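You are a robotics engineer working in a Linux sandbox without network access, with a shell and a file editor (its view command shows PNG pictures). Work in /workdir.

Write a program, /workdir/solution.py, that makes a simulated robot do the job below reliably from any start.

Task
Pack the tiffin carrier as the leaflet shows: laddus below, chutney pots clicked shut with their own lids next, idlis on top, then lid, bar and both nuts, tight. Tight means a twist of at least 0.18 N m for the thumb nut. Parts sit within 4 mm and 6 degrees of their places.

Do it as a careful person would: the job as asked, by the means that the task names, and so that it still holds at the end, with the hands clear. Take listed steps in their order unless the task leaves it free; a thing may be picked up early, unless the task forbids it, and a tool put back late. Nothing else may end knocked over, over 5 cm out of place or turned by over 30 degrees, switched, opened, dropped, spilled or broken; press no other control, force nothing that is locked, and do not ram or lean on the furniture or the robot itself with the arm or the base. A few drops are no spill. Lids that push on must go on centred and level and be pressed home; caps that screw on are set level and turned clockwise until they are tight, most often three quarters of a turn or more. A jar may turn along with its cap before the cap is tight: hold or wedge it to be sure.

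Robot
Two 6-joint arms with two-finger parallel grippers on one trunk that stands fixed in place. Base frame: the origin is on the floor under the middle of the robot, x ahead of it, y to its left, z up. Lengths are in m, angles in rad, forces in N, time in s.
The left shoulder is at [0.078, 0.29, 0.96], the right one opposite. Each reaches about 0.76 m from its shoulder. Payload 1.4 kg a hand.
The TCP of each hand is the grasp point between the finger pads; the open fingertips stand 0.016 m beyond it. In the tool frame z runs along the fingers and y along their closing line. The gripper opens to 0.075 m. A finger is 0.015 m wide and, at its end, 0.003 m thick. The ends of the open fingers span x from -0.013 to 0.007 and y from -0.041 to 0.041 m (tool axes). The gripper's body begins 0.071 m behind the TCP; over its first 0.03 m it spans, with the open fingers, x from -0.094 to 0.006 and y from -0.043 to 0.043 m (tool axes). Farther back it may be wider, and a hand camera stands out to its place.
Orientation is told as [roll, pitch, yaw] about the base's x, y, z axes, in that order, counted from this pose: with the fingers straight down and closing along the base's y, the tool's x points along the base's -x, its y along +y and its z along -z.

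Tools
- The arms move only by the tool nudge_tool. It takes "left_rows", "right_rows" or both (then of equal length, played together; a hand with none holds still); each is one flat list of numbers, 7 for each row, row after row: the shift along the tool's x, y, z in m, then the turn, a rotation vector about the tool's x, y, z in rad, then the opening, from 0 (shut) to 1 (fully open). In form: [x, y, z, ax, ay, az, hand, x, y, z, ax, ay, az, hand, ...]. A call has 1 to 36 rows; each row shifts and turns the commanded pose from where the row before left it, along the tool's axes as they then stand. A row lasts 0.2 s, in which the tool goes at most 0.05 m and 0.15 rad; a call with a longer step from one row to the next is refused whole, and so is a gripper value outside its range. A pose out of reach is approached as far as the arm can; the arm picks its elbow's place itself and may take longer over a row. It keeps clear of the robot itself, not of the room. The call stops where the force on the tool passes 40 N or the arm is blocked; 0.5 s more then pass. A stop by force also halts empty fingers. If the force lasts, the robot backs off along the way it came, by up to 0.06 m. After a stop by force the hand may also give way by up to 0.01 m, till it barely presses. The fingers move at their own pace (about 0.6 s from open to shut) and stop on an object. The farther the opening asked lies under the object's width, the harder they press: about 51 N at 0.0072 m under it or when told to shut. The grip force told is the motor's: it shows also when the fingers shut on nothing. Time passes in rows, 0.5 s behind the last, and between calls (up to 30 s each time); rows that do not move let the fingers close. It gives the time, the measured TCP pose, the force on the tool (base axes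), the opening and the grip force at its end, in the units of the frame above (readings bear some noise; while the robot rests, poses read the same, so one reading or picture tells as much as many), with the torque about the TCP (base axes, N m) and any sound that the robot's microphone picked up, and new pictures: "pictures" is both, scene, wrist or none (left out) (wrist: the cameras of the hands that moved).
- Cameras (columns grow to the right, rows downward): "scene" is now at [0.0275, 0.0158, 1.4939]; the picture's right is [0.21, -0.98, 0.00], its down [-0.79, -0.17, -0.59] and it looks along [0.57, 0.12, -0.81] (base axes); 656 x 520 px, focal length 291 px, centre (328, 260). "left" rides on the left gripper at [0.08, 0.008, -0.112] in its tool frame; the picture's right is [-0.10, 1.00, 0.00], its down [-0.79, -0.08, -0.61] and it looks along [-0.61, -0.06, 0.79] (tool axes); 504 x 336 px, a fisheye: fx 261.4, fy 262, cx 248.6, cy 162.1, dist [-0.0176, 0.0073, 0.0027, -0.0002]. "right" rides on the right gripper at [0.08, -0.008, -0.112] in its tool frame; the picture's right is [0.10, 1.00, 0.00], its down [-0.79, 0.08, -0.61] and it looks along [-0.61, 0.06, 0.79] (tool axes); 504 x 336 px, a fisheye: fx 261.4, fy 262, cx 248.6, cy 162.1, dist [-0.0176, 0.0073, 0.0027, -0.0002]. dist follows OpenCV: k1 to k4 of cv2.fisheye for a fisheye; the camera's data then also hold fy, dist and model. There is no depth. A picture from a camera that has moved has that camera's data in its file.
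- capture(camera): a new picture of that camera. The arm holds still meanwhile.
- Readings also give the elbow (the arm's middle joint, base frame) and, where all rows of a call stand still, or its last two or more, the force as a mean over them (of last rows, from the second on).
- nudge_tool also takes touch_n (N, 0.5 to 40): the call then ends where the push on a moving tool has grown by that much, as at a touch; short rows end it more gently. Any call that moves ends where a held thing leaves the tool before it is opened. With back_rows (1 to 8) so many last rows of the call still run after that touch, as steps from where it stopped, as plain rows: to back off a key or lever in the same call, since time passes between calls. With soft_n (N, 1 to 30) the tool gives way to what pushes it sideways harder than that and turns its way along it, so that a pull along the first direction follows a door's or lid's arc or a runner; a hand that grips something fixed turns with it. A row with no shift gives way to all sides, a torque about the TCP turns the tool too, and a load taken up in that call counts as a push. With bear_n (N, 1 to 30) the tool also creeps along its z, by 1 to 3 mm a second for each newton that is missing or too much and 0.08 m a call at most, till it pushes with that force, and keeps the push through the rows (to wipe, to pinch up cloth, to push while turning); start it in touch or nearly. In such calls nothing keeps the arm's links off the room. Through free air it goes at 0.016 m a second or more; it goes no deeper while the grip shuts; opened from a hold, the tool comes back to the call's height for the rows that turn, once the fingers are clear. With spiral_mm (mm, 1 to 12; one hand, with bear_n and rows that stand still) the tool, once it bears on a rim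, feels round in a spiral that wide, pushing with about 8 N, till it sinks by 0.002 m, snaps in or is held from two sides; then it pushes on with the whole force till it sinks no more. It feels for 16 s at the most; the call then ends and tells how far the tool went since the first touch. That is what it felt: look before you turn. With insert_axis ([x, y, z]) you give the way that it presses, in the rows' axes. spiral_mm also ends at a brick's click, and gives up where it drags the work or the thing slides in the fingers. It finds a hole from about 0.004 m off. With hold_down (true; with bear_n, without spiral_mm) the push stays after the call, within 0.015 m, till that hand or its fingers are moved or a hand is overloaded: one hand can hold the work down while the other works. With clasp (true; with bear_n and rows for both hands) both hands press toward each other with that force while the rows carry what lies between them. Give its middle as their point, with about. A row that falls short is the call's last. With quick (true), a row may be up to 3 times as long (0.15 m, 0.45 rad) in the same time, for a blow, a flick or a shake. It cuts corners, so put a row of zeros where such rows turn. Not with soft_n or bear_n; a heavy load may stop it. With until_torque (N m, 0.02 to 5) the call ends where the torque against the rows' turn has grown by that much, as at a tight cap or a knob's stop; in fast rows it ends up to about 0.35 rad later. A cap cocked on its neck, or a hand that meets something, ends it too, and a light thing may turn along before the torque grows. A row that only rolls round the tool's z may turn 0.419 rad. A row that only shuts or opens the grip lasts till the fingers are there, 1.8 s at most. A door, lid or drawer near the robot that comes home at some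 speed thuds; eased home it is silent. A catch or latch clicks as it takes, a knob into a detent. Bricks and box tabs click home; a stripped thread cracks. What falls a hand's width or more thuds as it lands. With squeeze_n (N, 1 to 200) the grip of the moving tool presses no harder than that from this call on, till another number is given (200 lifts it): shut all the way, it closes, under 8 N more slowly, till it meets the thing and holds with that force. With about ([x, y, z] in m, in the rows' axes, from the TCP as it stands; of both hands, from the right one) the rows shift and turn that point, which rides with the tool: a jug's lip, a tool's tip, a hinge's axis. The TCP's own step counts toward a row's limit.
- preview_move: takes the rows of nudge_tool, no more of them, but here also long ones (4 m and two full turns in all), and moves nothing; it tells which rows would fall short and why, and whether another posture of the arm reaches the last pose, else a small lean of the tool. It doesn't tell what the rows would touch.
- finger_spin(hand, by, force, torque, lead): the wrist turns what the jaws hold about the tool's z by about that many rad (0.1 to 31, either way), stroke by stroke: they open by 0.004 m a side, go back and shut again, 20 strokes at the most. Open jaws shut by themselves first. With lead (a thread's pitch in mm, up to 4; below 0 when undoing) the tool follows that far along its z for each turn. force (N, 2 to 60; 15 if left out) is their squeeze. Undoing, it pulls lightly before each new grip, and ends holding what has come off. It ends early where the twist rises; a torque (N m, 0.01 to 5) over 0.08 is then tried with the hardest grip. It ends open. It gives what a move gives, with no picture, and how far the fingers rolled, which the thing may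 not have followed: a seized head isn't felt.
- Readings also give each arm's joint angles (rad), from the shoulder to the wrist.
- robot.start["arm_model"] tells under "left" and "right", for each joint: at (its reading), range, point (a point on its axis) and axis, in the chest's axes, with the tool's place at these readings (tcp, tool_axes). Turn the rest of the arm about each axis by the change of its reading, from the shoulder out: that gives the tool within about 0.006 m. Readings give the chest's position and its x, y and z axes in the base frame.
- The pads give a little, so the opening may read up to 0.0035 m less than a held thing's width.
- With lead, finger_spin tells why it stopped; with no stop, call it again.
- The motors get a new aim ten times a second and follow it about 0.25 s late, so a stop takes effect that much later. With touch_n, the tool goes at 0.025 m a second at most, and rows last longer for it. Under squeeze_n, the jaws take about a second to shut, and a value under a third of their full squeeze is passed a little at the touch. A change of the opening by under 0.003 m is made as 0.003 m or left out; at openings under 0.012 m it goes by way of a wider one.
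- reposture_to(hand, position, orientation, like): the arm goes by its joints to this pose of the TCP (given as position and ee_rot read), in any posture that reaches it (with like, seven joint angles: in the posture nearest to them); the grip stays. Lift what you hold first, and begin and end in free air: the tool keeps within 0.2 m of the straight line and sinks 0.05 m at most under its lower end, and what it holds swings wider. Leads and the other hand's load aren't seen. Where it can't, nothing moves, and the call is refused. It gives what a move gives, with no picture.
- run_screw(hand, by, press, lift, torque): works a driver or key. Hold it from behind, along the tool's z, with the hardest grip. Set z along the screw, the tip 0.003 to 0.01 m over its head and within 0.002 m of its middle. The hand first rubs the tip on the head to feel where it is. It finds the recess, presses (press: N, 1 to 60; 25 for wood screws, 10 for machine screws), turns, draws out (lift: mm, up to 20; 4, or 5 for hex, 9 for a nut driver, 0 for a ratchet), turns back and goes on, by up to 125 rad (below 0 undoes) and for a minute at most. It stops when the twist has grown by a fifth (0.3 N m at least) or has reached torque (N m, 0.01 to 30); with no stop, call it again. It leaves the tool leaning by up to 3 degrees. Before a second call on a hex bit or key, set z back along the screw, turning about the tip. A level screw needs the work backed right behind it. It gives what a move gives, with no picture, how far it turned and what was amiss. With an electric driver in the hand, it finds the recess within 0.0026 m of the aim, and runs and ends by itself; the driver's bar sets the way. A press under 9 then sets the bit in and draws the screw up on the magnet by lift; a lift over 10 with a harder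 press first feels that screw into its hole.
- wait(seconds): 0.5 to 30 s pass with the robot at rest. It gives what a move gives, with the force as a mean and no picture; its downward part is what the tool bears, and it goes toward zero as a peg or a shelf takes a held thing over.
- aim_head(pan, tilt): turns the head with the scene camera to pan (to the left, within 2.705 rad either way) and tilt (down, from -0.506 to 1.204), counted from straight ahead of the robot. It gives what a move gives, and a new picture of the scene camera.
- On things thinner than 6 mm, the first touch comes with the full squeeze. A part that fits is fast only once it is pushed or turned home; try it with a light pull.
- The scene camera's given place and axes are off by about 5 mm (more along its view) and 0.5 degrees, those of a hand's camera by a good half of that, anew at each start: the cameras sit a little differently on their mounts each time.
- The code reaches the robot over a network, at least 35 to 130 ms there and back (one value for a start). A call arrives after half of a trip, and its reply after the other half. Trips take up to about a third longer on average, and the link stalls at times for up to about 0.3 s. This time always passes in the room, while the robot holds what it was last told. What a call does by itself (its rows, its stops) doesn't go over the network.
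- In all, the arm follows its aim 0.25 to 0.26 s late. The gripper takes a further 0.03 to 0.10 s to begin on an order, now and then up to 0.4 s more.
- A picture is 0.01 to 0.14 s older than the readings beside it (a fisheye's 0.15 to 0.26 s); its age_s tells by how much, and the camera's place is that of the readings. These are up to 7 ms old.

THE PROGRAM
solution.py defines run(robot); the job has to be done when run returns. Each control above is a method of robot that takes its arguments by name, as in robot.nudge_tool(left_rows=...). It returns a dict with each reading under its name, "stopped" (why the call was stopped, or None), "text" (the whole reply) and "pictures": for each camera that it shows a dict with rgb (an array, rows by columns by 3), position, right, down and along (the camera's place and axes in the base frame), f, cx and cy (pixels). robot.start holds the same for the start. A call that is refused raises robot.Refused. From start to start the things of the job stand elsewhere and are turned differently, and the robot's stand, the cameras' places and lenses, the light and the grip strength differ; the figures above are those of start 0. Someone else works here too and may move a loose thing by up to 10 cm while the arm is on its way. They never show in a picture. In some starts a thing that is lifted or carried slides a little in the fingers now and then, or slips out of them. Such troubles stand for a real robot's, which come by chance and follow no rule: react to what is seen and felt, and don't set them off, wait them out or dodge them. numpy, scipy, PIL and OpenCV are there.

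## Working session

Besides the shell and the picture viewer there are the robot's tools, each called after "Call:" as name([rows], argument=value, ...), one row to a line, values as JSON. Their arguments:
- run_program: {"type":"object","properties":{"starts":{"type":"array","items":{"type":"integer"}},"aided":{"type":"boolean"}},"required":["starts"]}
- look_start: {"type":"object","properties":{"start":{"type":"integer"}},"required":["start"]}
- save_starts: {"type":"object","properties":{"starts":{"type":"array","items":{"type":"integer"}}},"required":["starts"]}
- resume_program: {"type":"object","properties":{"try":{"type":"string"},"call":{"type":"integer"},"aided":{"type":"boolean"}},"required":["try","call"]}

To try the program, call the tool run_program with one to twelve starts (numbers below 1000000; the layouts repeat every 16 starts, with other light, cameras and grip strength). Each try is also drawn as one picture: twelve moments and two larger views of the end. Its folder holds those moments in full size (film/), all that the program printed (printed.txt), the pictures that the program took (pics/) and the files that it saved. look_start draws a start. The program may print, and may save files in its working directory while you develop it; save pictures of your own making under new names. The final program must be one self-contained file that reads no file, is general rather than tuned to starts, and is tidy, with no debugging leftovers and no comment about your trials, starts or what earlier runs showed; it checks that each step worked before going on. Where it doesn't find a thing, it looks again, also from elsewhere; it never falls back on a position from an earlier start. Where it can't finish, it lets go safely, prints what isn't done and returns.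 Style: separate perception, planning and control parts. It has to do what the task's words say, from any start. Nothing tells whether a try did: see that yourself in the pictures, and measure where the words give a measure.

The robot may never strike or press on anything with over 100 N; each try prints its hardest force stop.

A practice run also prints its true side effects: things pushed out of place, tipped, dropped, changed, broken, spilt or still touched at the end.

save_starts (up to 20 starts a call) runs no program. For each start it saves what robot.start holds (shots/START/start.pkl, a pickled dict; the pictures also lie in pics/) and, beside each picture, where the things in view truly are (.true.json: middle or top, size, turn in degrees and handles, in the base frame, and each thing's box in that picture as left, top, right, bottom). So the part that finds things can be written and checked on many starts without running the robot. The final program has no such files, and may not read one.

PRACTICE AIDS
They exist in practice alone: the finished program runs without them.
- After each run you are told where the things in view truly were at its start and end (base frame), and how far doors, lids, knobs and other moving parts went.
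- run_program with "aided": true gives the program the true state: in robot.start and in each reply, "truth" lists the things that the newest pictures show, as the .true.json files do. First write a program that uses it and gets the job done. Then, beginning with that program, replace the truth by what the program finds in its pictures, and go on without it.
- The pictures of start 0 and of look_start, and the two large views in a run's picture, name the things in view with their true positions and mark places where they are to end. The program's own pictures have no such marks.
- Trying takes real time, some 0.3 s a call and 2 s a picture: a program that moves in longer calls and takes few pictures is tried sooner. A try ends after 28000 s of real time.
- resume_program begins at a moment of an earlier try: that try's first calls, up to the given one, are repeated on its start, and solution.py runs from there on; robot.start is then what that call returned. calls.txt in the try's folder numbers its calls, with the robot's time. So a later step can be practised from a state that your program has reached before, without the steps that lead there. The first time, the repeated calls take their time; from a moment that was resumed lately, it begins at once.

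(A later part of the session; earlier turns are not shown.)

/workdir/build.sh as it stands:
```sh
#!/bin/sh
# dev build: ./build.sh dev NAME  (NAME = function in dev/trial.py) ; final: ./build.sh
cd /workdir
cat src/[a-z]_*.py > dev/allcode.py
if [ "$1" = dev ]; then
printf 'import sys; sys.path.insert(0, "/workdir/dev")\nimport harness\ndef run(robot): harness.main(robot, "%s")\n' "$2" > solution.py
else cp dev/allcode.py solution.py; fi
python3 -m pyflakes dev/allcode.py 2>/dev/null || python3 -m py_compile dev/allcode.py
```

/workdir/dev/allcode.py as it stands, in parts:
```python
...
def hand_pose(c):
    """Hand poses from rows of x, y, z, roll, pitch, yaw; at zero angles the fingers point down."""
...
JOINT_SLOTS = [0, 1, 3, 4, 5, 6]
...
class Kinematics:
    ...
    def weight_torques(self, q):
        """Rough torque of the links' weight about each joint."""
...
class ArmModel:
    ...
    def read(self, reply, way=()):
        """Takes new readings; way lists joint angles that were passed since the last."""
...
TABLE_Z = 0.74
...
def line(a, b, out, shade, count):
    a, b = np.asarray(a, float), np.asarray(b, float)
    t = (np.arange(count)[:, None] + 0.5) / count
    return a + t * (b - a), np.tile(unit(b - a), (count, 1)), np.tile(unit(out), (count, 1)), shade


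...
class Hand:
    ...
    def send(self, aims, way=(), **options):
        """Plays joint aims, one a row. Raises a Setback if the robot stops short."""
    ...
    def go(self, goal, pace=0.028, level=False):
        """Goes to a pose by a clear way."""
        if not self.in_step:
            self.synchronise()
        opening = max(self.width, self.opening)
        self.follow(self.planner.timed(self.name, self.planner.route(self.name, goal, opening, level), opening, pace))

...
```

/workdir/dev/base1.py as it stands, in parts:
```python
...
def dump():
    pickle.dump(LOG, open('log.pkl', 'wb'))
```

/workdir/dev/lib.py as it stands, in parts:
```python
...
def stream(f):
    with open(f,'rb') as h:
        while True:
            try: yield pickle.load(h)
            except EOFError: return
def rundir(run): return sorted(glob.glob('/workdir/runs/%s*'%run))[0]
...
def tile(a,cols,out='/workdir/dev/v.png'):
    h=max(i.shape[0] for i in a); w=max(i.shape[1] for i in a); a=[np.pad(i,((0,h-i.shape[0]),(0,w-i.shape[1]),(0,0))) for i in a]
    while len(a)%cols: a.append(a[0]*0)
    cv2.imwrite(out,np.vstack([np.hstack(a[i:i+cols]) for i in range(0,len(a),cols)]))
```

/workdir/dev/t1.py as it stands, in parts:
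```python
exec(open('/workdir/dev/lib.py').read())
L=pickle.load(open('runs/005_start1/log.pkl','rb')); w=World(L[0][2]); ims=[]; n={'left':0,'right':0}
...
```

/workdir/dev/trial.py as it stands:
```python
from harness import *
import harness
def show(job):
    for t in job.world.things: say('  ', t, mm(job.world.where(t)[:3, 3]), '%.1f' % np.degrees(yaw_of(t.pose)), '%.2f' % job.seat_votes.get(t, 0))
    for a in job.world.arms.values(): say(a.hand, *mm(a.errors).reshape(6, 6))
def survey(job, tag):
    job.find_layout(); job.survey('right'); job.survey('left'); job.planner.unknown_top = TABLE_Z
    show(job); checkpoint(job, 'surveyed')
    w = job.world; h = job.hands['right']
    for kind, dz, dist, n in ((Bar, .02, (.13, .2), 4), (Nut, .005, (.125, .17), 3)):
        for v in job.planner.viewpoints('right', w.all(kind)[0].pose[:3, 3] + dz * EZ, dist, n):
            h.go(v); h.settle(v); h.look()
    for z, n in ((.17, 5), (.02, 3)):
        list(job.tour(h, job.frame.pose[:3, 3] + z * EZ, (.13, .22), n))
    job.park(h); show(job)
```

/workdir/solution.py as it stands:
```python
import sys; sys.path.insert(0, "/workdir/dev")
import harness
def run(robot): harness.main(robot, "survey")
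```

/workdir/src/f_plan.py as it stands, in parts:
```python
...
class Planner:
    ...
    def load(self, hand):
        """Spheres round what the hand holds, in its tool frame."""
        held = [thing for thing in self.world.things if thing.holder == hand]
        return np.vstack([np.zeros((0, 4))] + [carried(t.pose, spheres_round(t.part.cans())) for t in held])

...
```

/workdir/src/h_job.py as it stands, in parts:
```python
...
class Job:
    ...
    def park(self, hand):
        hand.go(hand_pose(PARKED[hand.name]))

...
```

View /workdir/dev/v.png

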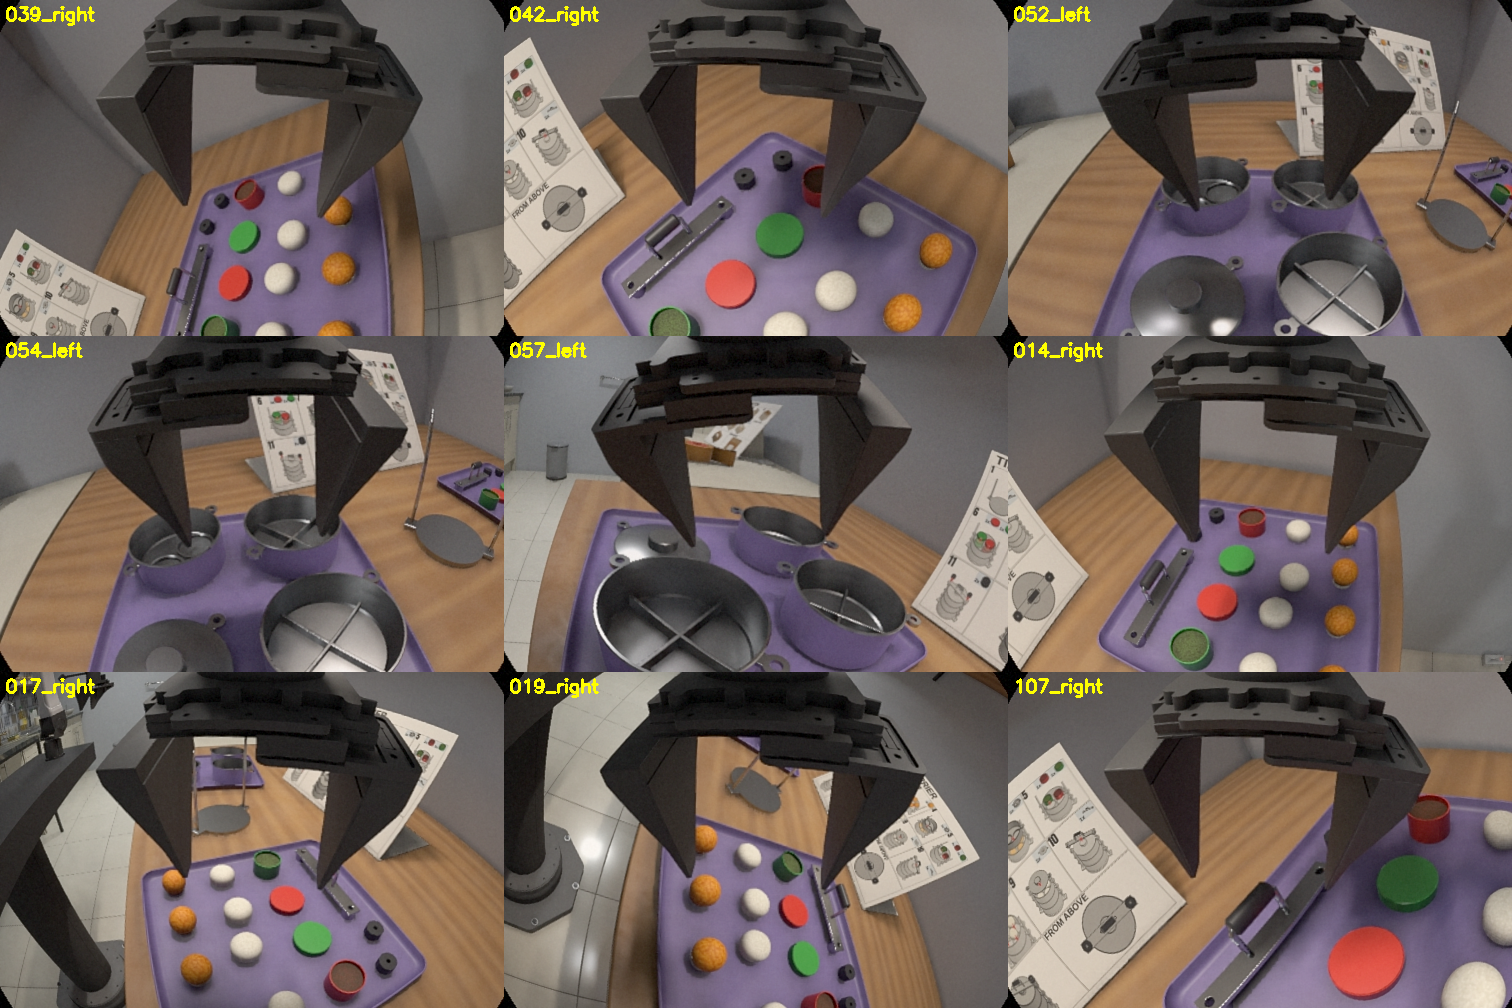

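```bash
cd /workdir && cat >> dev/trial.py <<'EOF'
def stairs(job, tag):
    for h in job.hands.values(): job.park(h)
    h = job.hands['right']; job.planner.unknown_top = TABLE_Z + .19
    h.go(hand_pose([.40, -.22, .97, 0, -.15, .3])); q0 = h.arm.q.copy(); out = []
    def step(aim, name, rows=1):
        h.send(np.linspace(h.aim, aim, rows + 1)[1:]); out.append((name, h.aim.copy(), h.arm.q.copy(), h.reply['right_ft_force'], h.reply['right_torque'], h.reply['clock']))
    step(q0, 'zero', 3)
    for name, d in (('j2', [0, 1, 0, 0, 0, 0]), ('j3', [0, 0, 1, 0, 0, 0]), ('j4', [0, 0, 0, 1, 0, 0]), ('j156', [.5, 0, 0, 0, 1, 1]), ('j234', [0, 1, -1, 1, 0, 0])):
        d = np.array(d, float); c = h.arm.q.copy(); step(c, 'zero', 2)
        for a in [*range(12, 60, 3), 30, 0, *range(-3, -60, -3), -30, 0, *range(3, 36, 3)]:
            step(c + d * a / 1000, name)
        for _ in range(3): step(h.aim, name + 'rest', 5)
    for name, d in (('f2', [0, 1, 0, 0, 0, 0]), ('f3', [0, 0, 1, 0, 0, 0]), ('f4', [0, 0, 0, 1, 0, 0]), ('f234', [0, 1, -1, 1, 0, 0])):
        d = np.array(d, float); c = h.arm.q.copy(); step(c, 'zero', 2)
        for rows in (1, 4, 10):
            for a in (45, -45):
                step(c + d * a / 1000, name + '_%d' % rows, rows); step(h.aim, name + 'rest', 2)
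    pickle.dump((h.arm.kin, out), open('stairs.pkl', 'wb'))
EOF
./build.sh dev stairs
```

```text
(no output)
```

Call:
run_program(starts=[6])

```text
start 6: the program ran to its end; ended at 300 s after 328 calls; force stops 0; side effects: none; picture: runs/009_start6/film.png
truly, at the start (base frame, m): tiffin frame middle [0.538, -0.036, 0.831], turned 34.0 degrees; divided tin middle [0.464, 0.215, 0.768], turned -58.0 degrees; pot tin middle [0.634, 0.337, 0.768], turned -48.0 degrees; divided tin middle [0.615, 0.195, 0.768], turned -56.0 degrees; tiffin lid middle [0.484, 0.358, 0.753], turned -50.0 degrees; laddu middle [0.426, -0.229, 0.763], turned -86.0 degrees; idli middle [0.499, -0.223, 0.755], turned -86.0 degrees; laddu middle [0.431, -0.301, 0.763], turned -86.0 degrees; idli middle [0.504, -0.295, 0.755], turned -86.0 degrees; laddu middle [0.436, -0.372, 0.763], turned -86.0 degrees; idli middle [0.498, -0.353, 0.755], turned 90.0 degrees; laddu middle [0.441, -0.444, 0.763], turned -86.0 degrees; idli middle [0.514, -0.439, 0.755], turned -86.0 degrees; chutney pot middle [0.572, -0.218, 0.757], turned -86.0 degrees; chutney pot middle [0.587, -0.434, 0.757], turned -86.0 degrees; carrying bar middle [0.649, -0.271, 0.772], turned -86.0 degrees
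truly, at the end (base frame, m): tiffin frame middle [0.538, -0.036, 0.831], turned 34.0 degrees; divided tin middle [0.464, 0.215, 0.768], turned -58.0 degrees; pot tin middle [0.634, 0.337, 0.768], turned -48.0 degrees; divided tin middle [0.615, 0.195, 0.768], turned -56.0 degrees; tiffin lid middle [0.484, 0.358, 0.753], turned -50.0 degrees; laddu middle [0.426, -0.229, 0.763], turned -86.0 degrees; idli middle [0.499, -0.223, 0.755], turned -86.0 degrees; laddu middle [0.431, -0.301, 0.763], turned -86.0 degrees; idli middle [0.504, -0.295, 0.755], turned -86.0 degrees; laddu middle [0.436, -0.372, 0.763], turned -86.0 degrees; idli middle [0.498, -0.353, 0.755], turned 90.0 degrees; laddu middle [0.441, -0.444, 0.763], turned -86.0 degrees; idli middle [0.514, -0.439, 0.755], turned -86.0 degrees; chutney pot middle [0.572, -0.218, 0.757], turned -86.0 degrees; chutney pot middle [0.587, -0.434, 0.757], turned -86.0 degrees; carrying bar middle [0.649, -0.271, 0.772], turned -86.0 degrees
calls 328 clock 300.2 real 219 cpu 2
```

```bash
cd /workdir && python3 -c "import matplotlib; print(matplotlib.__version__)"; cat > /tmp/m2.py <<'EOF'
exec(open('/workdir/dev/lib.py').read())
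np.set_printoptions(precision=1)
kin,out=pickle.load(open(rundir('009')+'/stairs.pkl','rb'))
print(out[0][1], kin.weight_torques(out[0][1]))
last=None
for name,aim,q,f,t,c in out:
    if name=='zero': q0=q; print('--- zero',(aim-q)*1e3); continue
    if name.startswith('f'): print(name,(q-q0)*1e3,'lead',(aim-q)*1e3)
W,H=500,330
ims=[]
for name,js in (('j2',[1]),('j3',[2]),('j4',[3]),('j156',[0,4,5]),('j234',[1,2,3])):
    im=np.full((H,W,3),255,np.uint8); D=[(a,q) for n,a,q,*_ in out if n.startswith(name) and (name!='j2' or not n.startswith('j234'))]
    A=np.array([d[0] for d in D]);Q=np.array([d[1] for d in D]); L=(A-Q)*1e3; Q=(Q-Q[0])*1e3
    for v in range(-40,41,10): cv2.line(im,(0,int(H/2-v*4)),(W,int(H/2-v*4)),(220,220,220)); cv2.putText(im,str(v),(0,int(H/2-v*4)),0,.35,(0,0,0))
    for v in range(-50,51,10): cv2.line(im,(int(W/2+v*5),0),(int(W/2+v*5),H),(220,220,220))
    for j,col in zip(js,((255,0,0),(0,0,255),(0,150,0))):
        P=np.c_[W/2+Q[:,j]*5,H/2-L[:,j]*4].astype(int)
        cv2.polylines(im,[P],False,col)
        for p in P: cv2.circle(im,tuple(p),2,col,-1)
    cv2.putText(im,name+' lead vs q',(30,15),0,.5,(0,0,0)); ims.append(im)
tile(ims,3)
EOF
python3 /tmp/m2.py
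```

```text
[ 0.2  0.3  1.5  1.2  1.6 -0.1] [0.  8.6 5.8 0.2 0.  0. ]
--- zero [ 1.2  1.4 -2.3  1.2 -3.  -1.7]
--- zero [ 1.1 -0.   0.  -0.   0.1  0.9]
--- zero [ 0.5  2.  -2.2  2.   2.1  0.4]
--- zero [ 1.4 -0.2  0.2  0.   0.9  1.2]
--- zero [ 1.1 -0.4  0.2  0.3  0.1 -0.8]
--- zero [ 2.1 -0.1 -0.2  0.1  1.4  0.3]
--- zero [ 1.9  1.2 -1.8  2.2  1.9 -0.1]
f2_1 [ 0.5 25.4 -2.6  2.7  1.2  0.3] lead [ 1.4 20.7  0.8 -0.4  0.7 -0.4]
f2rest [ 0.8 25.5 -2.1  2.3  1.4  0.5] lead [ 1.1 20.7  0.2 -0.1  0.5 -0.6]
f2_1 [ -1.1 -16.8   4.3  -3.3  -0.6  -0.9] lead [  3.  -27.1  -6.2   5.6   2.5   0.8]
f2rest [ -0.7 -18.5   4.9  -3.6  -0.6  -0.5] lead [  2.6 -25.3  -6.7   5.8   2.5   0.4]
f2_4 [ 0.1 27.  -2.5  3.   1.2 -0.1] lead [ 1.8 19.2  0.7 -0.8  0.7 -0.1]
f2rest [ 0.1 27.1 -2.3  2.8  1.2 -0.1] lead [ 1.8 19.   0.5 -0.6  0.7 -0.1]
f2_4 [ -0.8 -13.7   2.9  -2.5  -0.5  -0.6] lead [  2.6 -30.2  -4.7   4.7   2.4   0.5]
f2rest [  0.4 -13.8   2.4  -2.2   0.4   0.3] lead [  1.5 -30.1  -4.3   4.4   1.5  -0.4]
f2_10 [ 0.9 23.  -2.4  2.3  1.2  0.6] lead [ 1.  23.2  0.6 -0.   0.6 -0.7]
f2rest [ 1.  24.4 -2.7  3.   1.3  0.7] lead [ 0.9 21.8  0.9 -0.7  0.6 -0.8]
f2_10 [  0.3 -17.2   4.4  -2.8   0.9   0.3] lead [  1.6 -26.7  -6.2   5.    0.9  -0.4]
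f2rest [  0.5 -18.    4.7  -3.6   0.8   0.5] lead [  1.4 -25.8  -6.5   5.9   1.   -0.6]
--- zero [ 0.9 -1.5  1.6 -1.9 -0.1  0.7]
f3_1 [-0.3  0.1 34.3  0.3  0.1 -0.4] lead [ 1.2 -1.6 12.3 -2.2 -0.3  1.1]
f3rest [-0.4 -0.4 36.4  0.2  0.2 -0.5] lead [ 1.3 -1.1 10.2 -2.1 -0.3  1.2]
f3_1 [  1.    1.2 -23.3   0.2  -0.9  -0.7] lead [ -0.2  -2.7 -20.1  -2.1   0.7   1.4]
f3rest [  0.9   1.3 -24.5   0.4  -0.9  -0.8] lead [ -0.   -2.8 -18.9  -2.3   0.7   1.5]
f3_4 [ 0.2 -0.1 37.9  0.2  0.2  0. ] lead [ 0.6 -1.4  8.7 -2.1 -0.3  0.7]
f3rest [ 0.3 -0.2 38.3  0.   0.2  0.1] lead [ 0.6 -1.3  8.3 -1.9 -0.3  0.6]
f3_4 [ -0.8   0.6 -20.2   0.2  -0.8  -0.5] lead [  1.6  -2.1 -23.1  -2.1   0.6   1.3]
f3rest [ -0.4   0.7 -20.7   0.3  -0.8  -0.2] lead [  1.3  -2.2 -22.7  -2.2   0.7   1. ]
f3_10 [-1.6 -0.5 38.9 -0.5 -0.  -0.6] lead [ 2.4 -1.   7.7 -1.4 -0.1  1.3]
f3rest [-1.5 -0.7 39.7 -1.1 -0.  -0.6] lead [ 2.4 -0.8  6.9 -0.7 -0.1  1.3]
f3_10 [ -0.6  -0.4 -18.6  -1.   -0.8  -0.4] lead [  1.4  -1.1 -24.7  -0.9   0.6   1.1]
f3rest [ -0.6  -0.5 -19.2  -0.7  -0.8  -0.4] lead [  1.5  -1.  -24.2  -1.2   0.6   1.1]
--- zero [ 1.1 -0.4  0.2 -1.   0.  -0.8]
f4_1 [-0.3  0.2 -0.1 20.1  0.1 -0.3] lead [ 1.4 -0.6  0.3 23.9 -0.  -0.4]
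f4rest [ 0.4 -0.3  0.3 24.3  1.   0.3] lead [ 0.6 -0.1 -0.1 19.7 -0.9 -1. ]
f4_1 [ -0.3   0.8  -0.3 -14.8  -0.6  -1. ] lead [  1.4  -1.2   0.6 -31.2   0.6   0.2]
f4rest [  0.2  -0.5   0.6 -28.6  -0.5  -0.5] lead [  0.9   0.2  -0.4 -17.4   0.5  -0.3]
f4_4 [-0.7 -0.1  0.8 19.5 -0.7 -0.7] lead [ 1.8 -0.3 -0.5 24.5  0.7 -0.1]
f4rest [-0.  -0.3  0.1 24.5  1.2 -0.9] lead [ 1.1 -0.   0.1 19.5 -1.2  0.2]
f4_4 [ -0.5   0.3  -0.1 -17.9  -1.6  -1.1] lead [  1.6  -0.7   0.3 -28.1   1.6   0.4]
f4rest [ -0.1  -0.3   0.4 -21.9   0.7   0.1] lead [  1.2  -0.1  -0.1 -24.1  -0.7  -0.8]
f4_10 [-0.2 -0.5  1.5 16.2  0.9 -0.3] lead [ 1.3  0.1 -1.3 27.8 -0.9 -0.5]
f4rest [-0.3  0.   1.4 20.7  1.1 -0.3] lead [ 1.4 -0.4 -1.2 23.3 -1.1 -0.4]
f4_10 [  0.3  -0.5   0.4 -20.   -0.1  -0.5] lead [  0.8   0.1  -0.2 -26.    0.1  -0.3]
f4rest [  0.2  -0.1  -0.  -20.2  -0.1  -0.6] lead [  0.9  -0.3   0.3 -25.8   0.1  -0.2]
--- zero [ 0.4  0.3 -0.3 -0.1 -0.   0.3]
f234_1 [ -1.   21.2 -17.   17.4  -0.6  -0.1] lead [  1.3  24.1 -28.3  27.5   0.6   0.4]
f234rest [ -0.5  21.9 -17.1  20.1   0.3   0.2] lead [  0.9  23.4 -28.2  24.8  -0.3   0.1]
f234_1 [ -0.5 -15.5  33.  -14.4  -0.6  -0.4] lead [  0.9 -29.2  11.7 -30.7   0.6   0.7]
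f234rest [ -1.  -25.   36.5 -26.8  -0.8   0.1] lead [  1.4 -19.7   8.2 -18.3   0.7   0.2]
f234_4 [ -0.1  17.1 -12.6  15.2   0.   -0.2] lead [  0.5  28.2 -32.7  29.7  -0.    0.5]
f234rest [  0.   19.1 -19.1  21.7   0.3  -0.1] lead [  0.3  26.2 -26.2  23.2  -0.3   0.4]
f234_4 [ -1.  -21.2  34.4 -21.8  -0.5   0.1] lead [  1.4 -23.5  10.3 -23.3   0.5   0.2]
f234rest [ -1.  -21.   33.8 -24.7  -0.7  -0.7] lead [  1.4 -23.7  10.9 -20.4   0.6   1. ]
f234_10 [ -0.2  17.9 -14.8  17.8   0.3  -0.3] lead [  0.6  27.4 -30.5  27.1  -0.3   0.6]
f234rest [ -0.3  17.5 -14.7  18.4   0.3  -0.4] lead [  0.7  27.8 -30.6  26.5  -0.3   0.7]
f234_10 [ -1.5 -16.4  31.3 -21.5  -1.5   0.5] lead [  1.9 -28.3  13.4 -23.6   1.5  -0.2]
f234rest [ -0.6 -19.5  36.  -26.3   0.3   1.2] lead [  1.  -25.2   8.7 -18.8  -0.3  -0.9]Traceback (most recent call last):
  File "<string>", line 1, in <module>
    import matplotlib; print(matplotlib.__version__)
    ^^^^^^^^^^^^^^^^^
ModuleNotFoundError: No module named 'matplotlib'
```

View /workdir/dev/v.png

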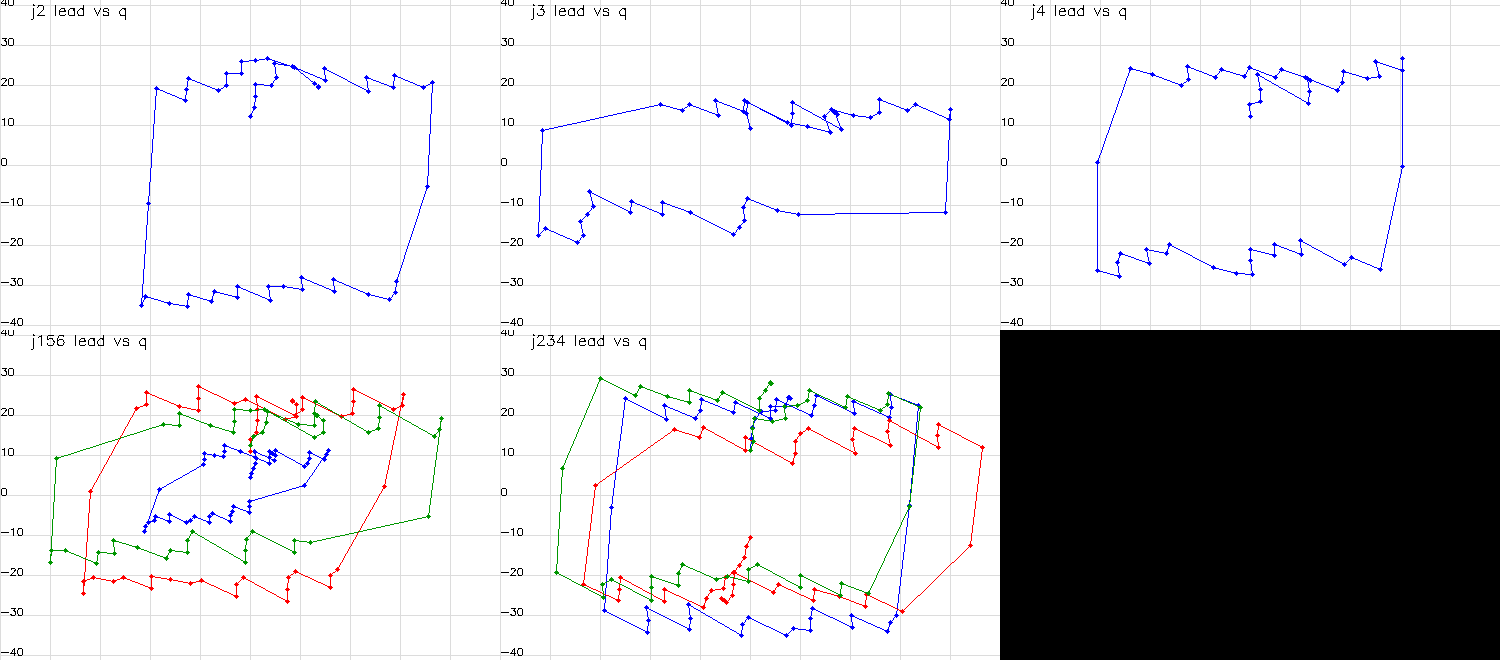

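```bash
cd /workdir && cat > /tmp/m3.py <<'EOF'
exec(open('/workdir/dev/lib.py').read())
np.set_printoptions(precision=1)
kin,out=pickle.load(open(rundir('009')+'/stairs.pkl','rb'))
C={r['clock']:r for n,_,_,r in stream(rundir('009')+'/calls.pkl')}
k=0
for name,aim,q,f,t,c in out:
    r=C[c]; raw=np.array(r['right_joint angles'])[JOINT_SLOTS]
    if name=='zero': q0=raw; p0=np.array(r['right_position']); continue
    if name in('j2','j2rest','j3'): 
        k+=1
        if k<75: print(name,'%.2f'%c,'aim',((aim-q0)*1e3)[1:3],'raw',((raw-q0)*1e3).round().astype(int),'est',((q-q0)*1e3)[1:4],'p',(np.array(r['right_position'])-p0)*1e3,'F',f,t)
print(r['text'])
EOF
python3 /tmp/m3.py
```

```text
j2 17.40 aim [11.8  1.1] raw [0 0 0 0 0 0] est [-0.4  1.3 -0.5] p [-0.1 -0.1  0. ] F [1.9, 0.1, 0.8] [-0.04, 0.04, 0.02]
j2 18.20 aim [14.8  1.1] raw [0 1 0 0 0 0] est [0.5 0.6 0.7] p [-0.2  0.2  0. ] F [-1.9, -0.5, 0.5] [-0.02, -0.01, 0.01]
j2 18.90 aim [17.8  1.1] raw [0 1 0 0 0 0] est [0.6 0.7 0.4] p [-0.1 -0.1 -0.1] F [-1.1, -0.5, 1.9] [-0.03, 0.0, 0.02]
j2 19.70 aim [20.8  1.1] raw [0 1 0 0 0 0] est [0.7 0.9 0.3] p [-0.2  0.2 -0.2] F [0.4, -0.6, 1.5] [-0.03, 0.03, 0.03]
j2 20.50 aim [23.8  1.1] raw [ 2  3 -2  2  2  0] est [ 3.9 -0.8  1. ] p [ 0.1  0.2 -0.9] F [-2.9, -1.0, 0.3] [0.04, 0.02, 0.02]
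j2 21.20 aim [26.8  1.1] raw [ 2  5 -2  2  2  0] est [ 4.9 -1.2  1.4] p [ 0.1  0.2 -1.1] F [-2.9, -1.8, 0.6] [-0.03, 0.02, 0.02]
j2 22.00 aim [29.8  1.1] raw [2 5 0 2 2 0] est [ 4.4 -0.3  1. ] p [ 0.   0.3 -1.1] F [-2.7, -0.1, 1.2] [0.0, 0.01, 0.02]
j2 22.80 aim [32.8  1.1] raw [ 2  8 -2  2  2  0] est [ 8.1 -1.2  2. ] p [ 0.   0.2 -2.1] F [-2.5, -0.6, 2.3] [0.02, 0.06, -0.01]
j2 23.50 aim [35.8  1.1] raw [ 2 15 -2  2  2  0] est [14.7 -0.9  1.4] p [ 0.1  0.1 -4.4] F [-3.4, -0.9, 0.7] [-0.01, -0.01, -0.01]
j2 24.30 aim [38.8  1.1] raw [ 2 15 -2  2  2  0] est [14.6 -0.8  1.4] p [ 0.   0.2 -4.4] F [-2.6, -0.8, 0.9] [0.0, 0.02, 0.0]
j2 25.00 aim [41.8  1.1] raw [ 2 24 -2  2  2  0] est [23.3 -1.5  2.1] p [ 0.1  0.4 -7. ] F [-4.1, -1.6, 0.2] [0.0, -0.04, 0.01]
j2 25.80 aim [44.8  1.1] raw [ 2 22 -2  2  2  0] est [22.9 -0.8  1.8] p [ 0.   0.5 -7.1] F [-0.6, -0.2, 2.0] [0.0, 0.03, 0.01]
j2 26.60 aim [47.8  1.1] raw [ 0 29 -2  4  0  0] est [28.3 -1.3  2.5] p [ 0.1 -0.4 -8.8] F [-3.1, -0.1, -0.2] [0.0, 0.0, -0.02]
j2 27.30 aim [50.8  1.1] raw [ 0 29 -2  4  0  0] est [28.5 -0.9  2.2] p [ 0.  -0.2 -9. ] F [-3.7, -0.5, 1.1] [-0.03, 0.06, -0.04]
j2 28.10 aim [53.8  1.1] raw [ 2 35 -4  4  2  0] est [34.3 -2.7  3.7] p [ -0.1   0.5 -10.4] F [-4.0, -1.4, 0.1] [0.03, 0.02, 0.05]
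j2 28.80 aim [56.8  1.1] raw [ 2 36 -4  4  2  0] est [36.1 -2.7  3.7] p [  0.    0.4 -11. ] F [-3.3, -1.0, 1.0] [0.03, 0.03, 0.05]
j2 29.60 aim [29.8  1.1] raw [ 2 35 -2  2  2  0] est [35.2 -1.3  2.7] p [ -0.1   0.7 -10.9] F [-2.0, -1.2, -0.3] [0.03, -0.04, 0.04]
j2 30.40 aim [-0.2  1.1] raw [ 2 29  1  0  0  0] est [28.8  2.8 -1.8] p [ -0.1   0.2 -10.1] F [6.2, 1.8, 1.2] [-0.01, 0.03, 0.02]
j2 31.10 aim [-3.2  1.1] raw [ 2 29  0  0  0  0] est [28.7  1.9 -1. ] p [-0.1  0.4 -9.8] F [3.1, 0.2, -1.3] [0.02, -0.01, 0.02]
j2 31.90 aim [-6.2  1.1] raw [ 0 28  1  0  0  0] est [27.4  1.6 -0.8] p [ 0.1  0.1 -9.2] F [5.5, 1.3, -0.7] [0.01, -0.03, 0.0]
j2 32.60 aim [-9.2  1.1] raw [ 2 24  1  0  0  0] est [23.2  2.5 -1. ] p [-0.3  0.5 -8.1] F [4.6, 1.3, -1.1] [-0.02, -0.04, 0.02]
j2 33.40 aim [-12.2   1.1] raw [ 0 17  1 -1  0  0] est [16.3  2.8 -1.5] p [-0.2  0.2 -5.9] F [4.7, 1.4, -0.2] [-0.02, 0.0, 0.0]
j2 34.20 aim [-15.2   1.1] raw [ 2 17  1  0  0  0] est [16.4  2.3 -1.1] p [-0.2  0.5 -5.8] F [4.4, 0.3, -1.3] [-0.03, -0.02, 0.0]
j2 34.90 aim [-18.2   1.1] raw [ 0 10  1 -1  0  0] est [10.   2.6 -2. ] p [ 0.   0.1 -3.8] F [5.2, 1.1, 0.1] [-0.03, -0.03, 0.0]
j2 35.70 aim [-21.2   1.1] raw [ 0 10  1 -1  0  0] est [10.   2.3 -1.9] p [ 0.1  0.  -3.7] F [4.9, 1.5, -1.2] [0.01, -0.02, 0.0]
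j2 36.50 aim [-24.2   1.1] raw [ 0  7  3 -1  0  0] est [ 6.2  2.8 -1.9] p [ 0.1 -0.3 -2.5] F [4.8, 1.2, 0.1] [0.02, -0.03, 0.0]
j2 37.20 aim [-27.2   1.1] raw [ 0  3  3 -1  0  0] est [ 3.3  3.6 -2.5] p [ 0.  -0.2 -1.8] F [5.8, 0.5, -0.6] [0.02, -0.02, 0.03]
j2 38.00 aim [-30.2   1.1] raw [ 0  3  1 -1  0  0] est [ 3.7  2.5 -1.9] p [ 0.1 -0.2 -1.7] F [3.6, 1.1, -2.1] [-0.02, 0.02, 0.01]
j2 38.70 aim [-33.2   1.1] raw [ 0 -2  3 -1  0  0] est [-2.9  4.  -2.5] p [-0.3 -0.2  0.1] F [4.6, 1.2, -0.8] [0.01, -0.02, -0.01]
j2 39.50 aim [-36.2   1.1] raw [-1 -2  3 -1  0  0] est [-3.   3.9 -2.3] p [-0.3 -0.2  0.2] F [3.2, 0.8, -2.1] [0.02, -0.07, -0.02]
j2 40.30 aim [-39.2   1.1] raw [-1 -7  3 -3  0  0] est [-7.6  4.1 -3.2] p [-0.1 -0.4  1.7] F [5.6, 1.0, -0.2] [0.02, -0.02, -0.01]
j2 41.00 aim [-42.2   1.1] raw [-1 -9  3 -1  0  0] est [-8.1  3.7 -2.5] p [-0.1 -0.4  1.9] F [2.8, 0.7, -2.0] [0.0, -0.05, 0.03]
j2 41.80 aim [-45.2   1.1] raw [  0 -13   3  -3   0   0] est [-12.8   4.4  -3.4] p [-0.3  0.1  3.3] F [3.2, 0.6, -1.2] [0.05, -0.07, 0.0]
j2 42.50 aim [-48.2   1.1] raw [  0 -13   3  -3   0   0] est [-12.9   4.1  -3.2] p [-0.2 -0.2  3.4] F [3.0, 1.2, -1.5] [0.02, -0.06, 0.01]
j2 43.30 aim [-51.2   1.1] raw [  0 -16   3  -3   0   0] est [-16.6   3.9  -3.2] p [-0.3  0.1  4.7] F [2.8, 0.4, -1.9] [-0.02, -0.04, 0.03]
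j2 44.10 aim [-54.2   1.1] raw [  0 -21   3  -3   0   0] est [-21.3   3.4  -3.2] p [-0.2  0.   6.4] F [3.1, 1.3, -1.5] [0.03, -0.06, 0.0]
j2 44.80 aim [-57.2   1.1] raw [  0 -21   3  -3   0   0] est [-22.1   3.7  -4.1] p [-0.1 -0.1  6.5] F [3.3, 0.9, -1.6] [0.02, -0.02, -0.01]
j2 45.60 aim [-30.2   1.1] raw [  0 -21   1  -1   0   0] est [-20.7   1.9  -2.1] p [-0.1  0.   6.5] F [1.4, 0.3, 0.8] [0.0, 0.02, 0.01]
j2 46.40 aim [-0.2  1.1] raw [ -1 -20   0  -1   0   0] est [-19.2   0.7  -0.8] p [ 0.  -0.2  6.4] F [-1.0, 0.8, 0.6] [0.0, 0.0, 0.01]
j2 47.30 aim [2.8 1.1] raw [  0 -13  -2   0   0   0] est [-13.2  -0.3  -0.2] p [0.  0.  4.6] F [-4.8, -1.3, -1.6] [-0.02, 0.0, -0.02]
j2 48.10 aim [5.8 1.1] raw [  0 -13  -2   0   2   0] est [-13.1  -0.2  -0.4] p [0.  0.1 4.5] F [-3.7, -1.5, 0.0] [0.01, 0.0, 0.05]
j2 48.80 aim [8.8 1.1] raw [  2 -13   0   0   2   0] est [-12.8   0.3   0. ] p [-0.1  0.2  4.4] F [-1.8, -1.0, 2.1] [0.01, -0.03, 0.01]
j2 49.60 aim [11.8  1.1] raw [ 2 -7 -2  0  2  0] est [-6.8 -0.9  0.5] p [0.1 0.3 2.7] F [-3.7, -1.5, 0.2] [-0.02, 0.0, 0.0]
j2 50.40 aim [14.8  1.1] raw [ 2 -6 -2  0  2  0] est [-5.2 -0.3  0.4] p [0.  0.2 2. ] F [-3.5, -2.2, 0.3] [0.01, 0.0, 0.0]
j2 51.10 aim [17.8  1.1] raw [ 2 -6 -2  0  2  0] est [-5.1 -0.1  0.2] p [0.  0.2 1.9] F [-2.4, -0.8, 0.3] [0.02, 0.04, 0.01]
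j2 51.90 aim [20.8  1.1] raw [ 2 -2 -2  0  2  0] est [-2.1 -0.7  0.6] p [0.  0.4 1.1] F [-2.3, -0.9, 0.5] [0.02, 0.0, 0.03]
j2 52.60 aim [23.8  1.1] raw [ 2 -2 -2  0  2  0] est [-2.2 -0.5  0.7] p [-0.1  0.5  1.1] F [-2.1, -0.7, 2.3] [0.01, 0.01, 0.0]
j2 53.40 aim [26.8  1.1] raw [ 2  1 -2  2  2  0] est [ 0.7 -0.4  1.1] p [-0.2  0.3  0. ] F [-1.1, -1.4, 1.9] [0.01, 0.03, 0.0]
j2 54.20 aim [29.8  1.1] raw [ 2  3 -2  2  2  0] est [ 3.  -0.6  0.9] p [-0.1  0.6 -0.7] F [-2.3, -0.5, 1.3] [0.0, 0.08, 0.01]
j2 54.90 aim [32.8  1.1] raw [ 2  8 -2  2  2  0] est [ 8.5 -1.1  1.5] p [ 0.   0.6 -2.3] F [-3.2, -1.0, 0.5] [0.01, 0.02, 0.03]
j2rest 56.50 aim [32.8  1.1] raw [ 2 14 -2  2  2  0] est [12.4 -1.1  1.3] p [ 0.   0.4 -3.6] F [-3.6, -2.0, 0.7] [0.01, 0.02, 0.01]
j2rest 58.00 aim [32.8  1.1] raw [ 2 14 -2  2  2  0] est [13.2 -1.5  2.1] p [ 0.   0.4 -3.7] F [-2.8, -1.5, 0.5] [0.01, 0.05, 0.02]
j2rest 59.60 aim [32.8  1.1] raw [ 2 14 -2  2  2  0] est [13.3 -1.3  1.9] p [ 0.   0.4 -3.8] F [-3.0, -1.2, 0.5] [0.01, 0.07, 0.01]
j3 61.30 aim [ 1.3 10.7] raw [-2  0  0  0  0  0] est [-0.2  1.5 -0.8] p [ 0.1 -0.5 -0.4] F [4.8, 0.6, 3.6] [-0.05, 0.06, 0.0]
j3 62.10 aim [ 1.3 13.7] raw [0 0 0 0 2 0] est [0.3 0.9 0.4] p [-0.1  0.2 -0.3] F [2.1, 0.2, 1.9] [0.03, 0.0, 0.02]
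j3 62.90 aim [ 1.3 16.7] raw [0 0 0 0 2 0] est [0.4 1.1 0.2] p [-0.1  0.1 -0.4] F [2.5, 0.9, 2.1] [0.02, -0.01, 0.06]
j3 63.60 aim [ 1.3 19.7] raw [0 0 8 0 2 0] est [-0.4  9.   0.3] p [-2.  -0.4 -2. ] F [4.1, 0.6, 2.7] [0.0, 0.01, 0.02]
j3 64.40 aim [ 1.3 22.7] raw [-2  0 12  0  0  0] est [-0.5 13.  -0.3] p [-2.7 -1.1 -3. ] F [2.2, 0.7, 1.9] [0.02, -0.01, -0.03]
j3 65.10 aim [ 1.3 25.7] raw [-2  0 17  0  0  0] est [ 0.1 17.5  0.1] p [-3.7 -1.8 -4.2] F [4.8, 1.2, 2.6] [-0.03, 0.01, -0.05]
j3 65.90 aim [ 1.3 28.7] raw [ 0  0 15  2  2  0] est [ 0.1 16.5  1.7] p [-4.1 -1.  -4. ] F [0.8, 0.0, 0.8] [0.05, -0.03, 0.01]
j3 66.70 aim [ 1.3 31.7] raw [ 0  0 17  0  2  0] est [-0.5 17.9  0.5] p [-4.1 -1.1 -4.1] F [3.4, 1.3, 2.5] [0.01, 0.0, 0.05]
j3 67.40 aim [ 1.3 34.7] raw [ 0  0 21  0  2  0] est [-0.5 22.2 -0.4] p [-4.9 -1.6 -5.2] F [4.8, 1.0, 2.5] [0.03, -0.04, 0.03]
j3 68.30 aim [ 1.3 37.7] raw [-2  0 24  0  2  0] est [ 0.1 25.7  0.2] p [-5.8 -2.2 -6.2] F [3.5, 0.5, 2.8] [0.03, -0.02, 0.03]
j3 69.00 aim [ 1.3 40.7] raw [-2  0 26  0  0  0] est [-0.4 27.5 -0.6] p [-6.  -2.6 -6.5] F [3.3, 1.3, 2.9] [-0.03, -0.02, -0.02]
j3 69.80 aim [ 1.3 43.7] raw [ 0  0 26  0  2  0] est [ 0.2 27.4  0.3] p [-6.2 -2.2 -6.6] F [4.0, 0.8, 2.7] [0.05, 0.01, 0.04]
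j3 70.60 aim [ 1.3 46.7] raw [ 0  0 31  0  2  0] est [-0.7 33.1  0. ] p [-7.8 -1.9 -7.7] F [4.0, 0.4, 2.8] [0.06, 0.02, 0.03]
j3 71.30 aim [ 1.3 49.7] raw [ 0  0 33  0  2  0] est [-1.1 34.6 -0.1] p [-8.1 -2.  -7.9] F [2.0, 0.1, 3.4] [0.01, -0.01, 0.01]
j3 72.20 aim [ 1.3 52.7] raw [-2  0 41  2  2  0] est [-0.6 41.4  1.3] p [-9.8 -3.2 -9.6] F [1.3, 0.4, 0.8] [-0.01, 0.05, -0.05]
j3 72.90 aim [ 1.3 55.7] raw [-3  0 41  2  0  0] est [-0.6 41.7  1.2] p [-9.8 -3.5 -9.7] F [1.7, 0.9, 2.3] [-0.02, -0.03, -0.04]
j3 73.70 aim [ 1.3 28.7] raw [-2  0 40  2  2  0] est [-0.2 40.5  1.7] p [-9.7 -3.  -9.5] F [-4.2, -1.2, -3.2] [0.01, 0.0, 0.01]
j3 74.50 aim [ 1.3 -1.3] raw [-2  2 10  2  0  0] est [ 0.2 11.2  1.3] p [-2.7 -1.3 -2.8] F [-5.2, -1.5, -2.6] [0.01, -0.03, -0.04]
j3 75.20 aim [ 1.3 -4.3] raw [-2  2  7  2  2  0] est [1.2 7.  0.9] p [-1.5 -0.9 -2.1] F [-6.7, -2.1, -4.0] [0.06, -0.04, 0.03]
j3 76.20 aim [ 1.3 -7.3] raw [-2  2  1  2  2  0] est [1.2 1.  1.6] p [-0.2 -0.7 -0.6] F [-4.1, -0.7, -2.4] [0.03, -0.06, -0.04]
j3 77.00 aim [  1.3 -10.3] raw [-2  2  0  2  2  0] est [1.5 0.3 2. ] p [-0.1 -0.8 -0.5] F [-4.6, -1.5, -3.0] [0.05, -0.01, -0.04]
clock: 300.2
left_position: [0.1394, 0.4893, 0.9925]
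left_ee_rot: [0.021, -0.018, 0.895]
left_ft_force: [0.3, -1.2, 0.7]
left_mean force: [0.24, -0.49, 0.05]
left_torque: [-0.05, 0.01, 0.05]
left_grip_width: 0.0751
left_grasp_force: 0.1
left_joint angles: [-1.114, -0.112, 0.0, 1.878, 1.353, 1.587, -0.218]
left_elbow: [0.056, 0.292, 1.2221]
right_position: [0.3987, -0.2203, 0.9682]
right_ee_rot: [-0.011, -0.162, 0.29]
right_ft_force: [9.3, 3.0, 3.5]
right_mean force: [9.18, 2.39, 2.97]
right_torque: [-0.03, 0.13, -0.02]
right_grip_width: 0.0751
right_grasp_force: 0.0
right_joint angles: [0.237, 0.309, 0.0, 1.499, 1.171, 1.573, -0.052]
right_elbow: [0.1571, -0.276, 1.2119]
right joints allow a turn about the tool's z of: [2.094, -2.094]
chest position: [0.0002, 0.0001, 0.9603]
chest axes: [[1.0, 0.0, 0.0], [0.0, 1.0, 0.0], [0.0, 0.0, 1.0]]
head pan, tilt: [0.012, 0.812]
```

```bash
cd /workdir && cat >> dev/trial.py <<'EOF'
def pulses(job, tag):
    for h in job.hands.values(): job.park(h)
    h = job.hands['right']; job.planner.unknown_top = TABLE_Z + .19
    h.go(hand_pose([.40, -.22, .97, 0, -.15, .3])); q0 = h.arm.q.copy(); out = []
    band = np.array([8, 26, 13.5, 23, 21, 16]) * 1e-3; bias = np.array([1, -4, 1, 0, 0, 2]) * 1e-3; d = np.array([1, 1, -1, 1, 1, 1])
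    def play(aims, name, info):
        before = h.arm.q; h.send(aims); out.append((name, info, before, h.aim.copy(), h.arm.q.copy()))
    play([q0 + bias] * 2, 'zero', 0)
    for width in (1, 2):
        for a in ((1.0, 1.2, 1.4, 1.6, 1.8, 2.0, 2.3) if width == 1 else (1.0, 1.1, 1.2, 1.35, 1.5)):
            for s in (1, 1, 1, -1, -1, -1):
                c = h.arm.q + bias; play([c + s * a * band * d] * width + [c], 'pulse%d' % width, s * a)
    rng = np.random.default_rng(1)
    for width, n, a0, a1 in ((1, 16, 2.4, 1.0), (1, 32, 2.4, 1.0), (2, 16, 1.7, .9)):
        for i in range(8):
            t = q0 + rng.uniform(-.008, .008, 6); c = t + bias
            play([c + (-1) ** k * a * band * d for k, a in enumerate(np.linspace(a0, a1, n)) for _ in range(width)] + [c], 'dither%d_%d' % (width, n), t)
    pickle.dump((h.arm.kin, out), open('stairs.pkl', 'wb'))
EOF
./build.sh dev pulses
```

```text
(no output)
```

Call:
run_program(starts=[6], aided=true)

```text
start 6: the program ran to its end; ended at 282 s after 110 calls; force stops 0; side effects: none; picture: runs/010_start6/film.png
truly, at the start (base frame, m): tiffin frame middle [0.538, -0.036, 0.831], turned 34.0 degrees; divided tin middle [0.464, 0.215, 0.768], turned -58.0 degrees; pot tin middle [0.634, 0.337, 0.768], turned -48.0 degrees; divided tin middle [0.615, 0.195, 0.768], turned -56.0 degrees; tiffin lid middle [0.484, 0.358, 0.753], turned -50.0 degrees; laddu middle [0.426, -0.229, 0.763], turned -86.0 degrees; idli middle [0.499, -0.223, 0.755], turned -86.0 degrees; laddu middle [0.431, -0.301, 0.763], turned -86.0 degrees; idli middle [0.504, -0.295, 0.755], turned -86.0 degrees; laddu middle [0.436, -0.372, 0.763], turned -86.0 degrees; idli middle [0.498, -0.353, 0.755], turned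 90.0 degrees; laddu middle [0.441, -0.444, 0.763], turned -86.0 degrees; idli middle [0.514, -0.439, 0.755], turned -86.0 degrees; chutney pot middle [0.572, -0.218, 0.757], turned -86.0 degrees; chutney pot middle [0.587, -0.434, 0.757], turned -86.0 degrees; carrying bar middle [0.649, -0.271, 0.772], turned -86.0 degrees
truly, at the end (base frame, m): tiffin frame middle [0.538, -0.036, 0.831], turned 34.0 degrees; divided tin middle [0.464, 0.215, 0.768], turned -58.0 degrees; pot tin middle [0.634, 0.337, 0.768], turned -48.0 degrees; divided tin middle [0.615, 0.195, 0.768], turned -56.0 degrees; tiffin lid middle [0.484, 0.358, 0.753], turned -50.0 degrees; laddu middle [0.426, -0.229, 0.763], turned -86.0 degrees; idli middle [0.499, -0.223, 0.755], turned -86.0 degrees; laddu middle [0.431, -0.301, 0.763], turned -86.0 degrees; idli middle [0.504, -0.295, 0.755], turned -86.0 degrees; laddu middle [0.436, -0.372, 0.763], turned -86.0 degrees; idli middle [0.498, -0.353, 0.755], turned 90.0 degrees; laddu middle [0.441, -0.444, 0.763], turned -86.0 degrees; idli middle [0.514, -0.439, 0.755], turned -86.0 degrees; chutney pot middle [0.572, -0.218, 0.757], turned -86.0 degrees; chutney pot middle [0.587, -0.434, 0.757], turned -86.0 degrees; carrying bar middle [0.649, -0.271, 0.772], turned -86.0 degrees
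calls 110 clock 282.2 real 199 cpu 1
```

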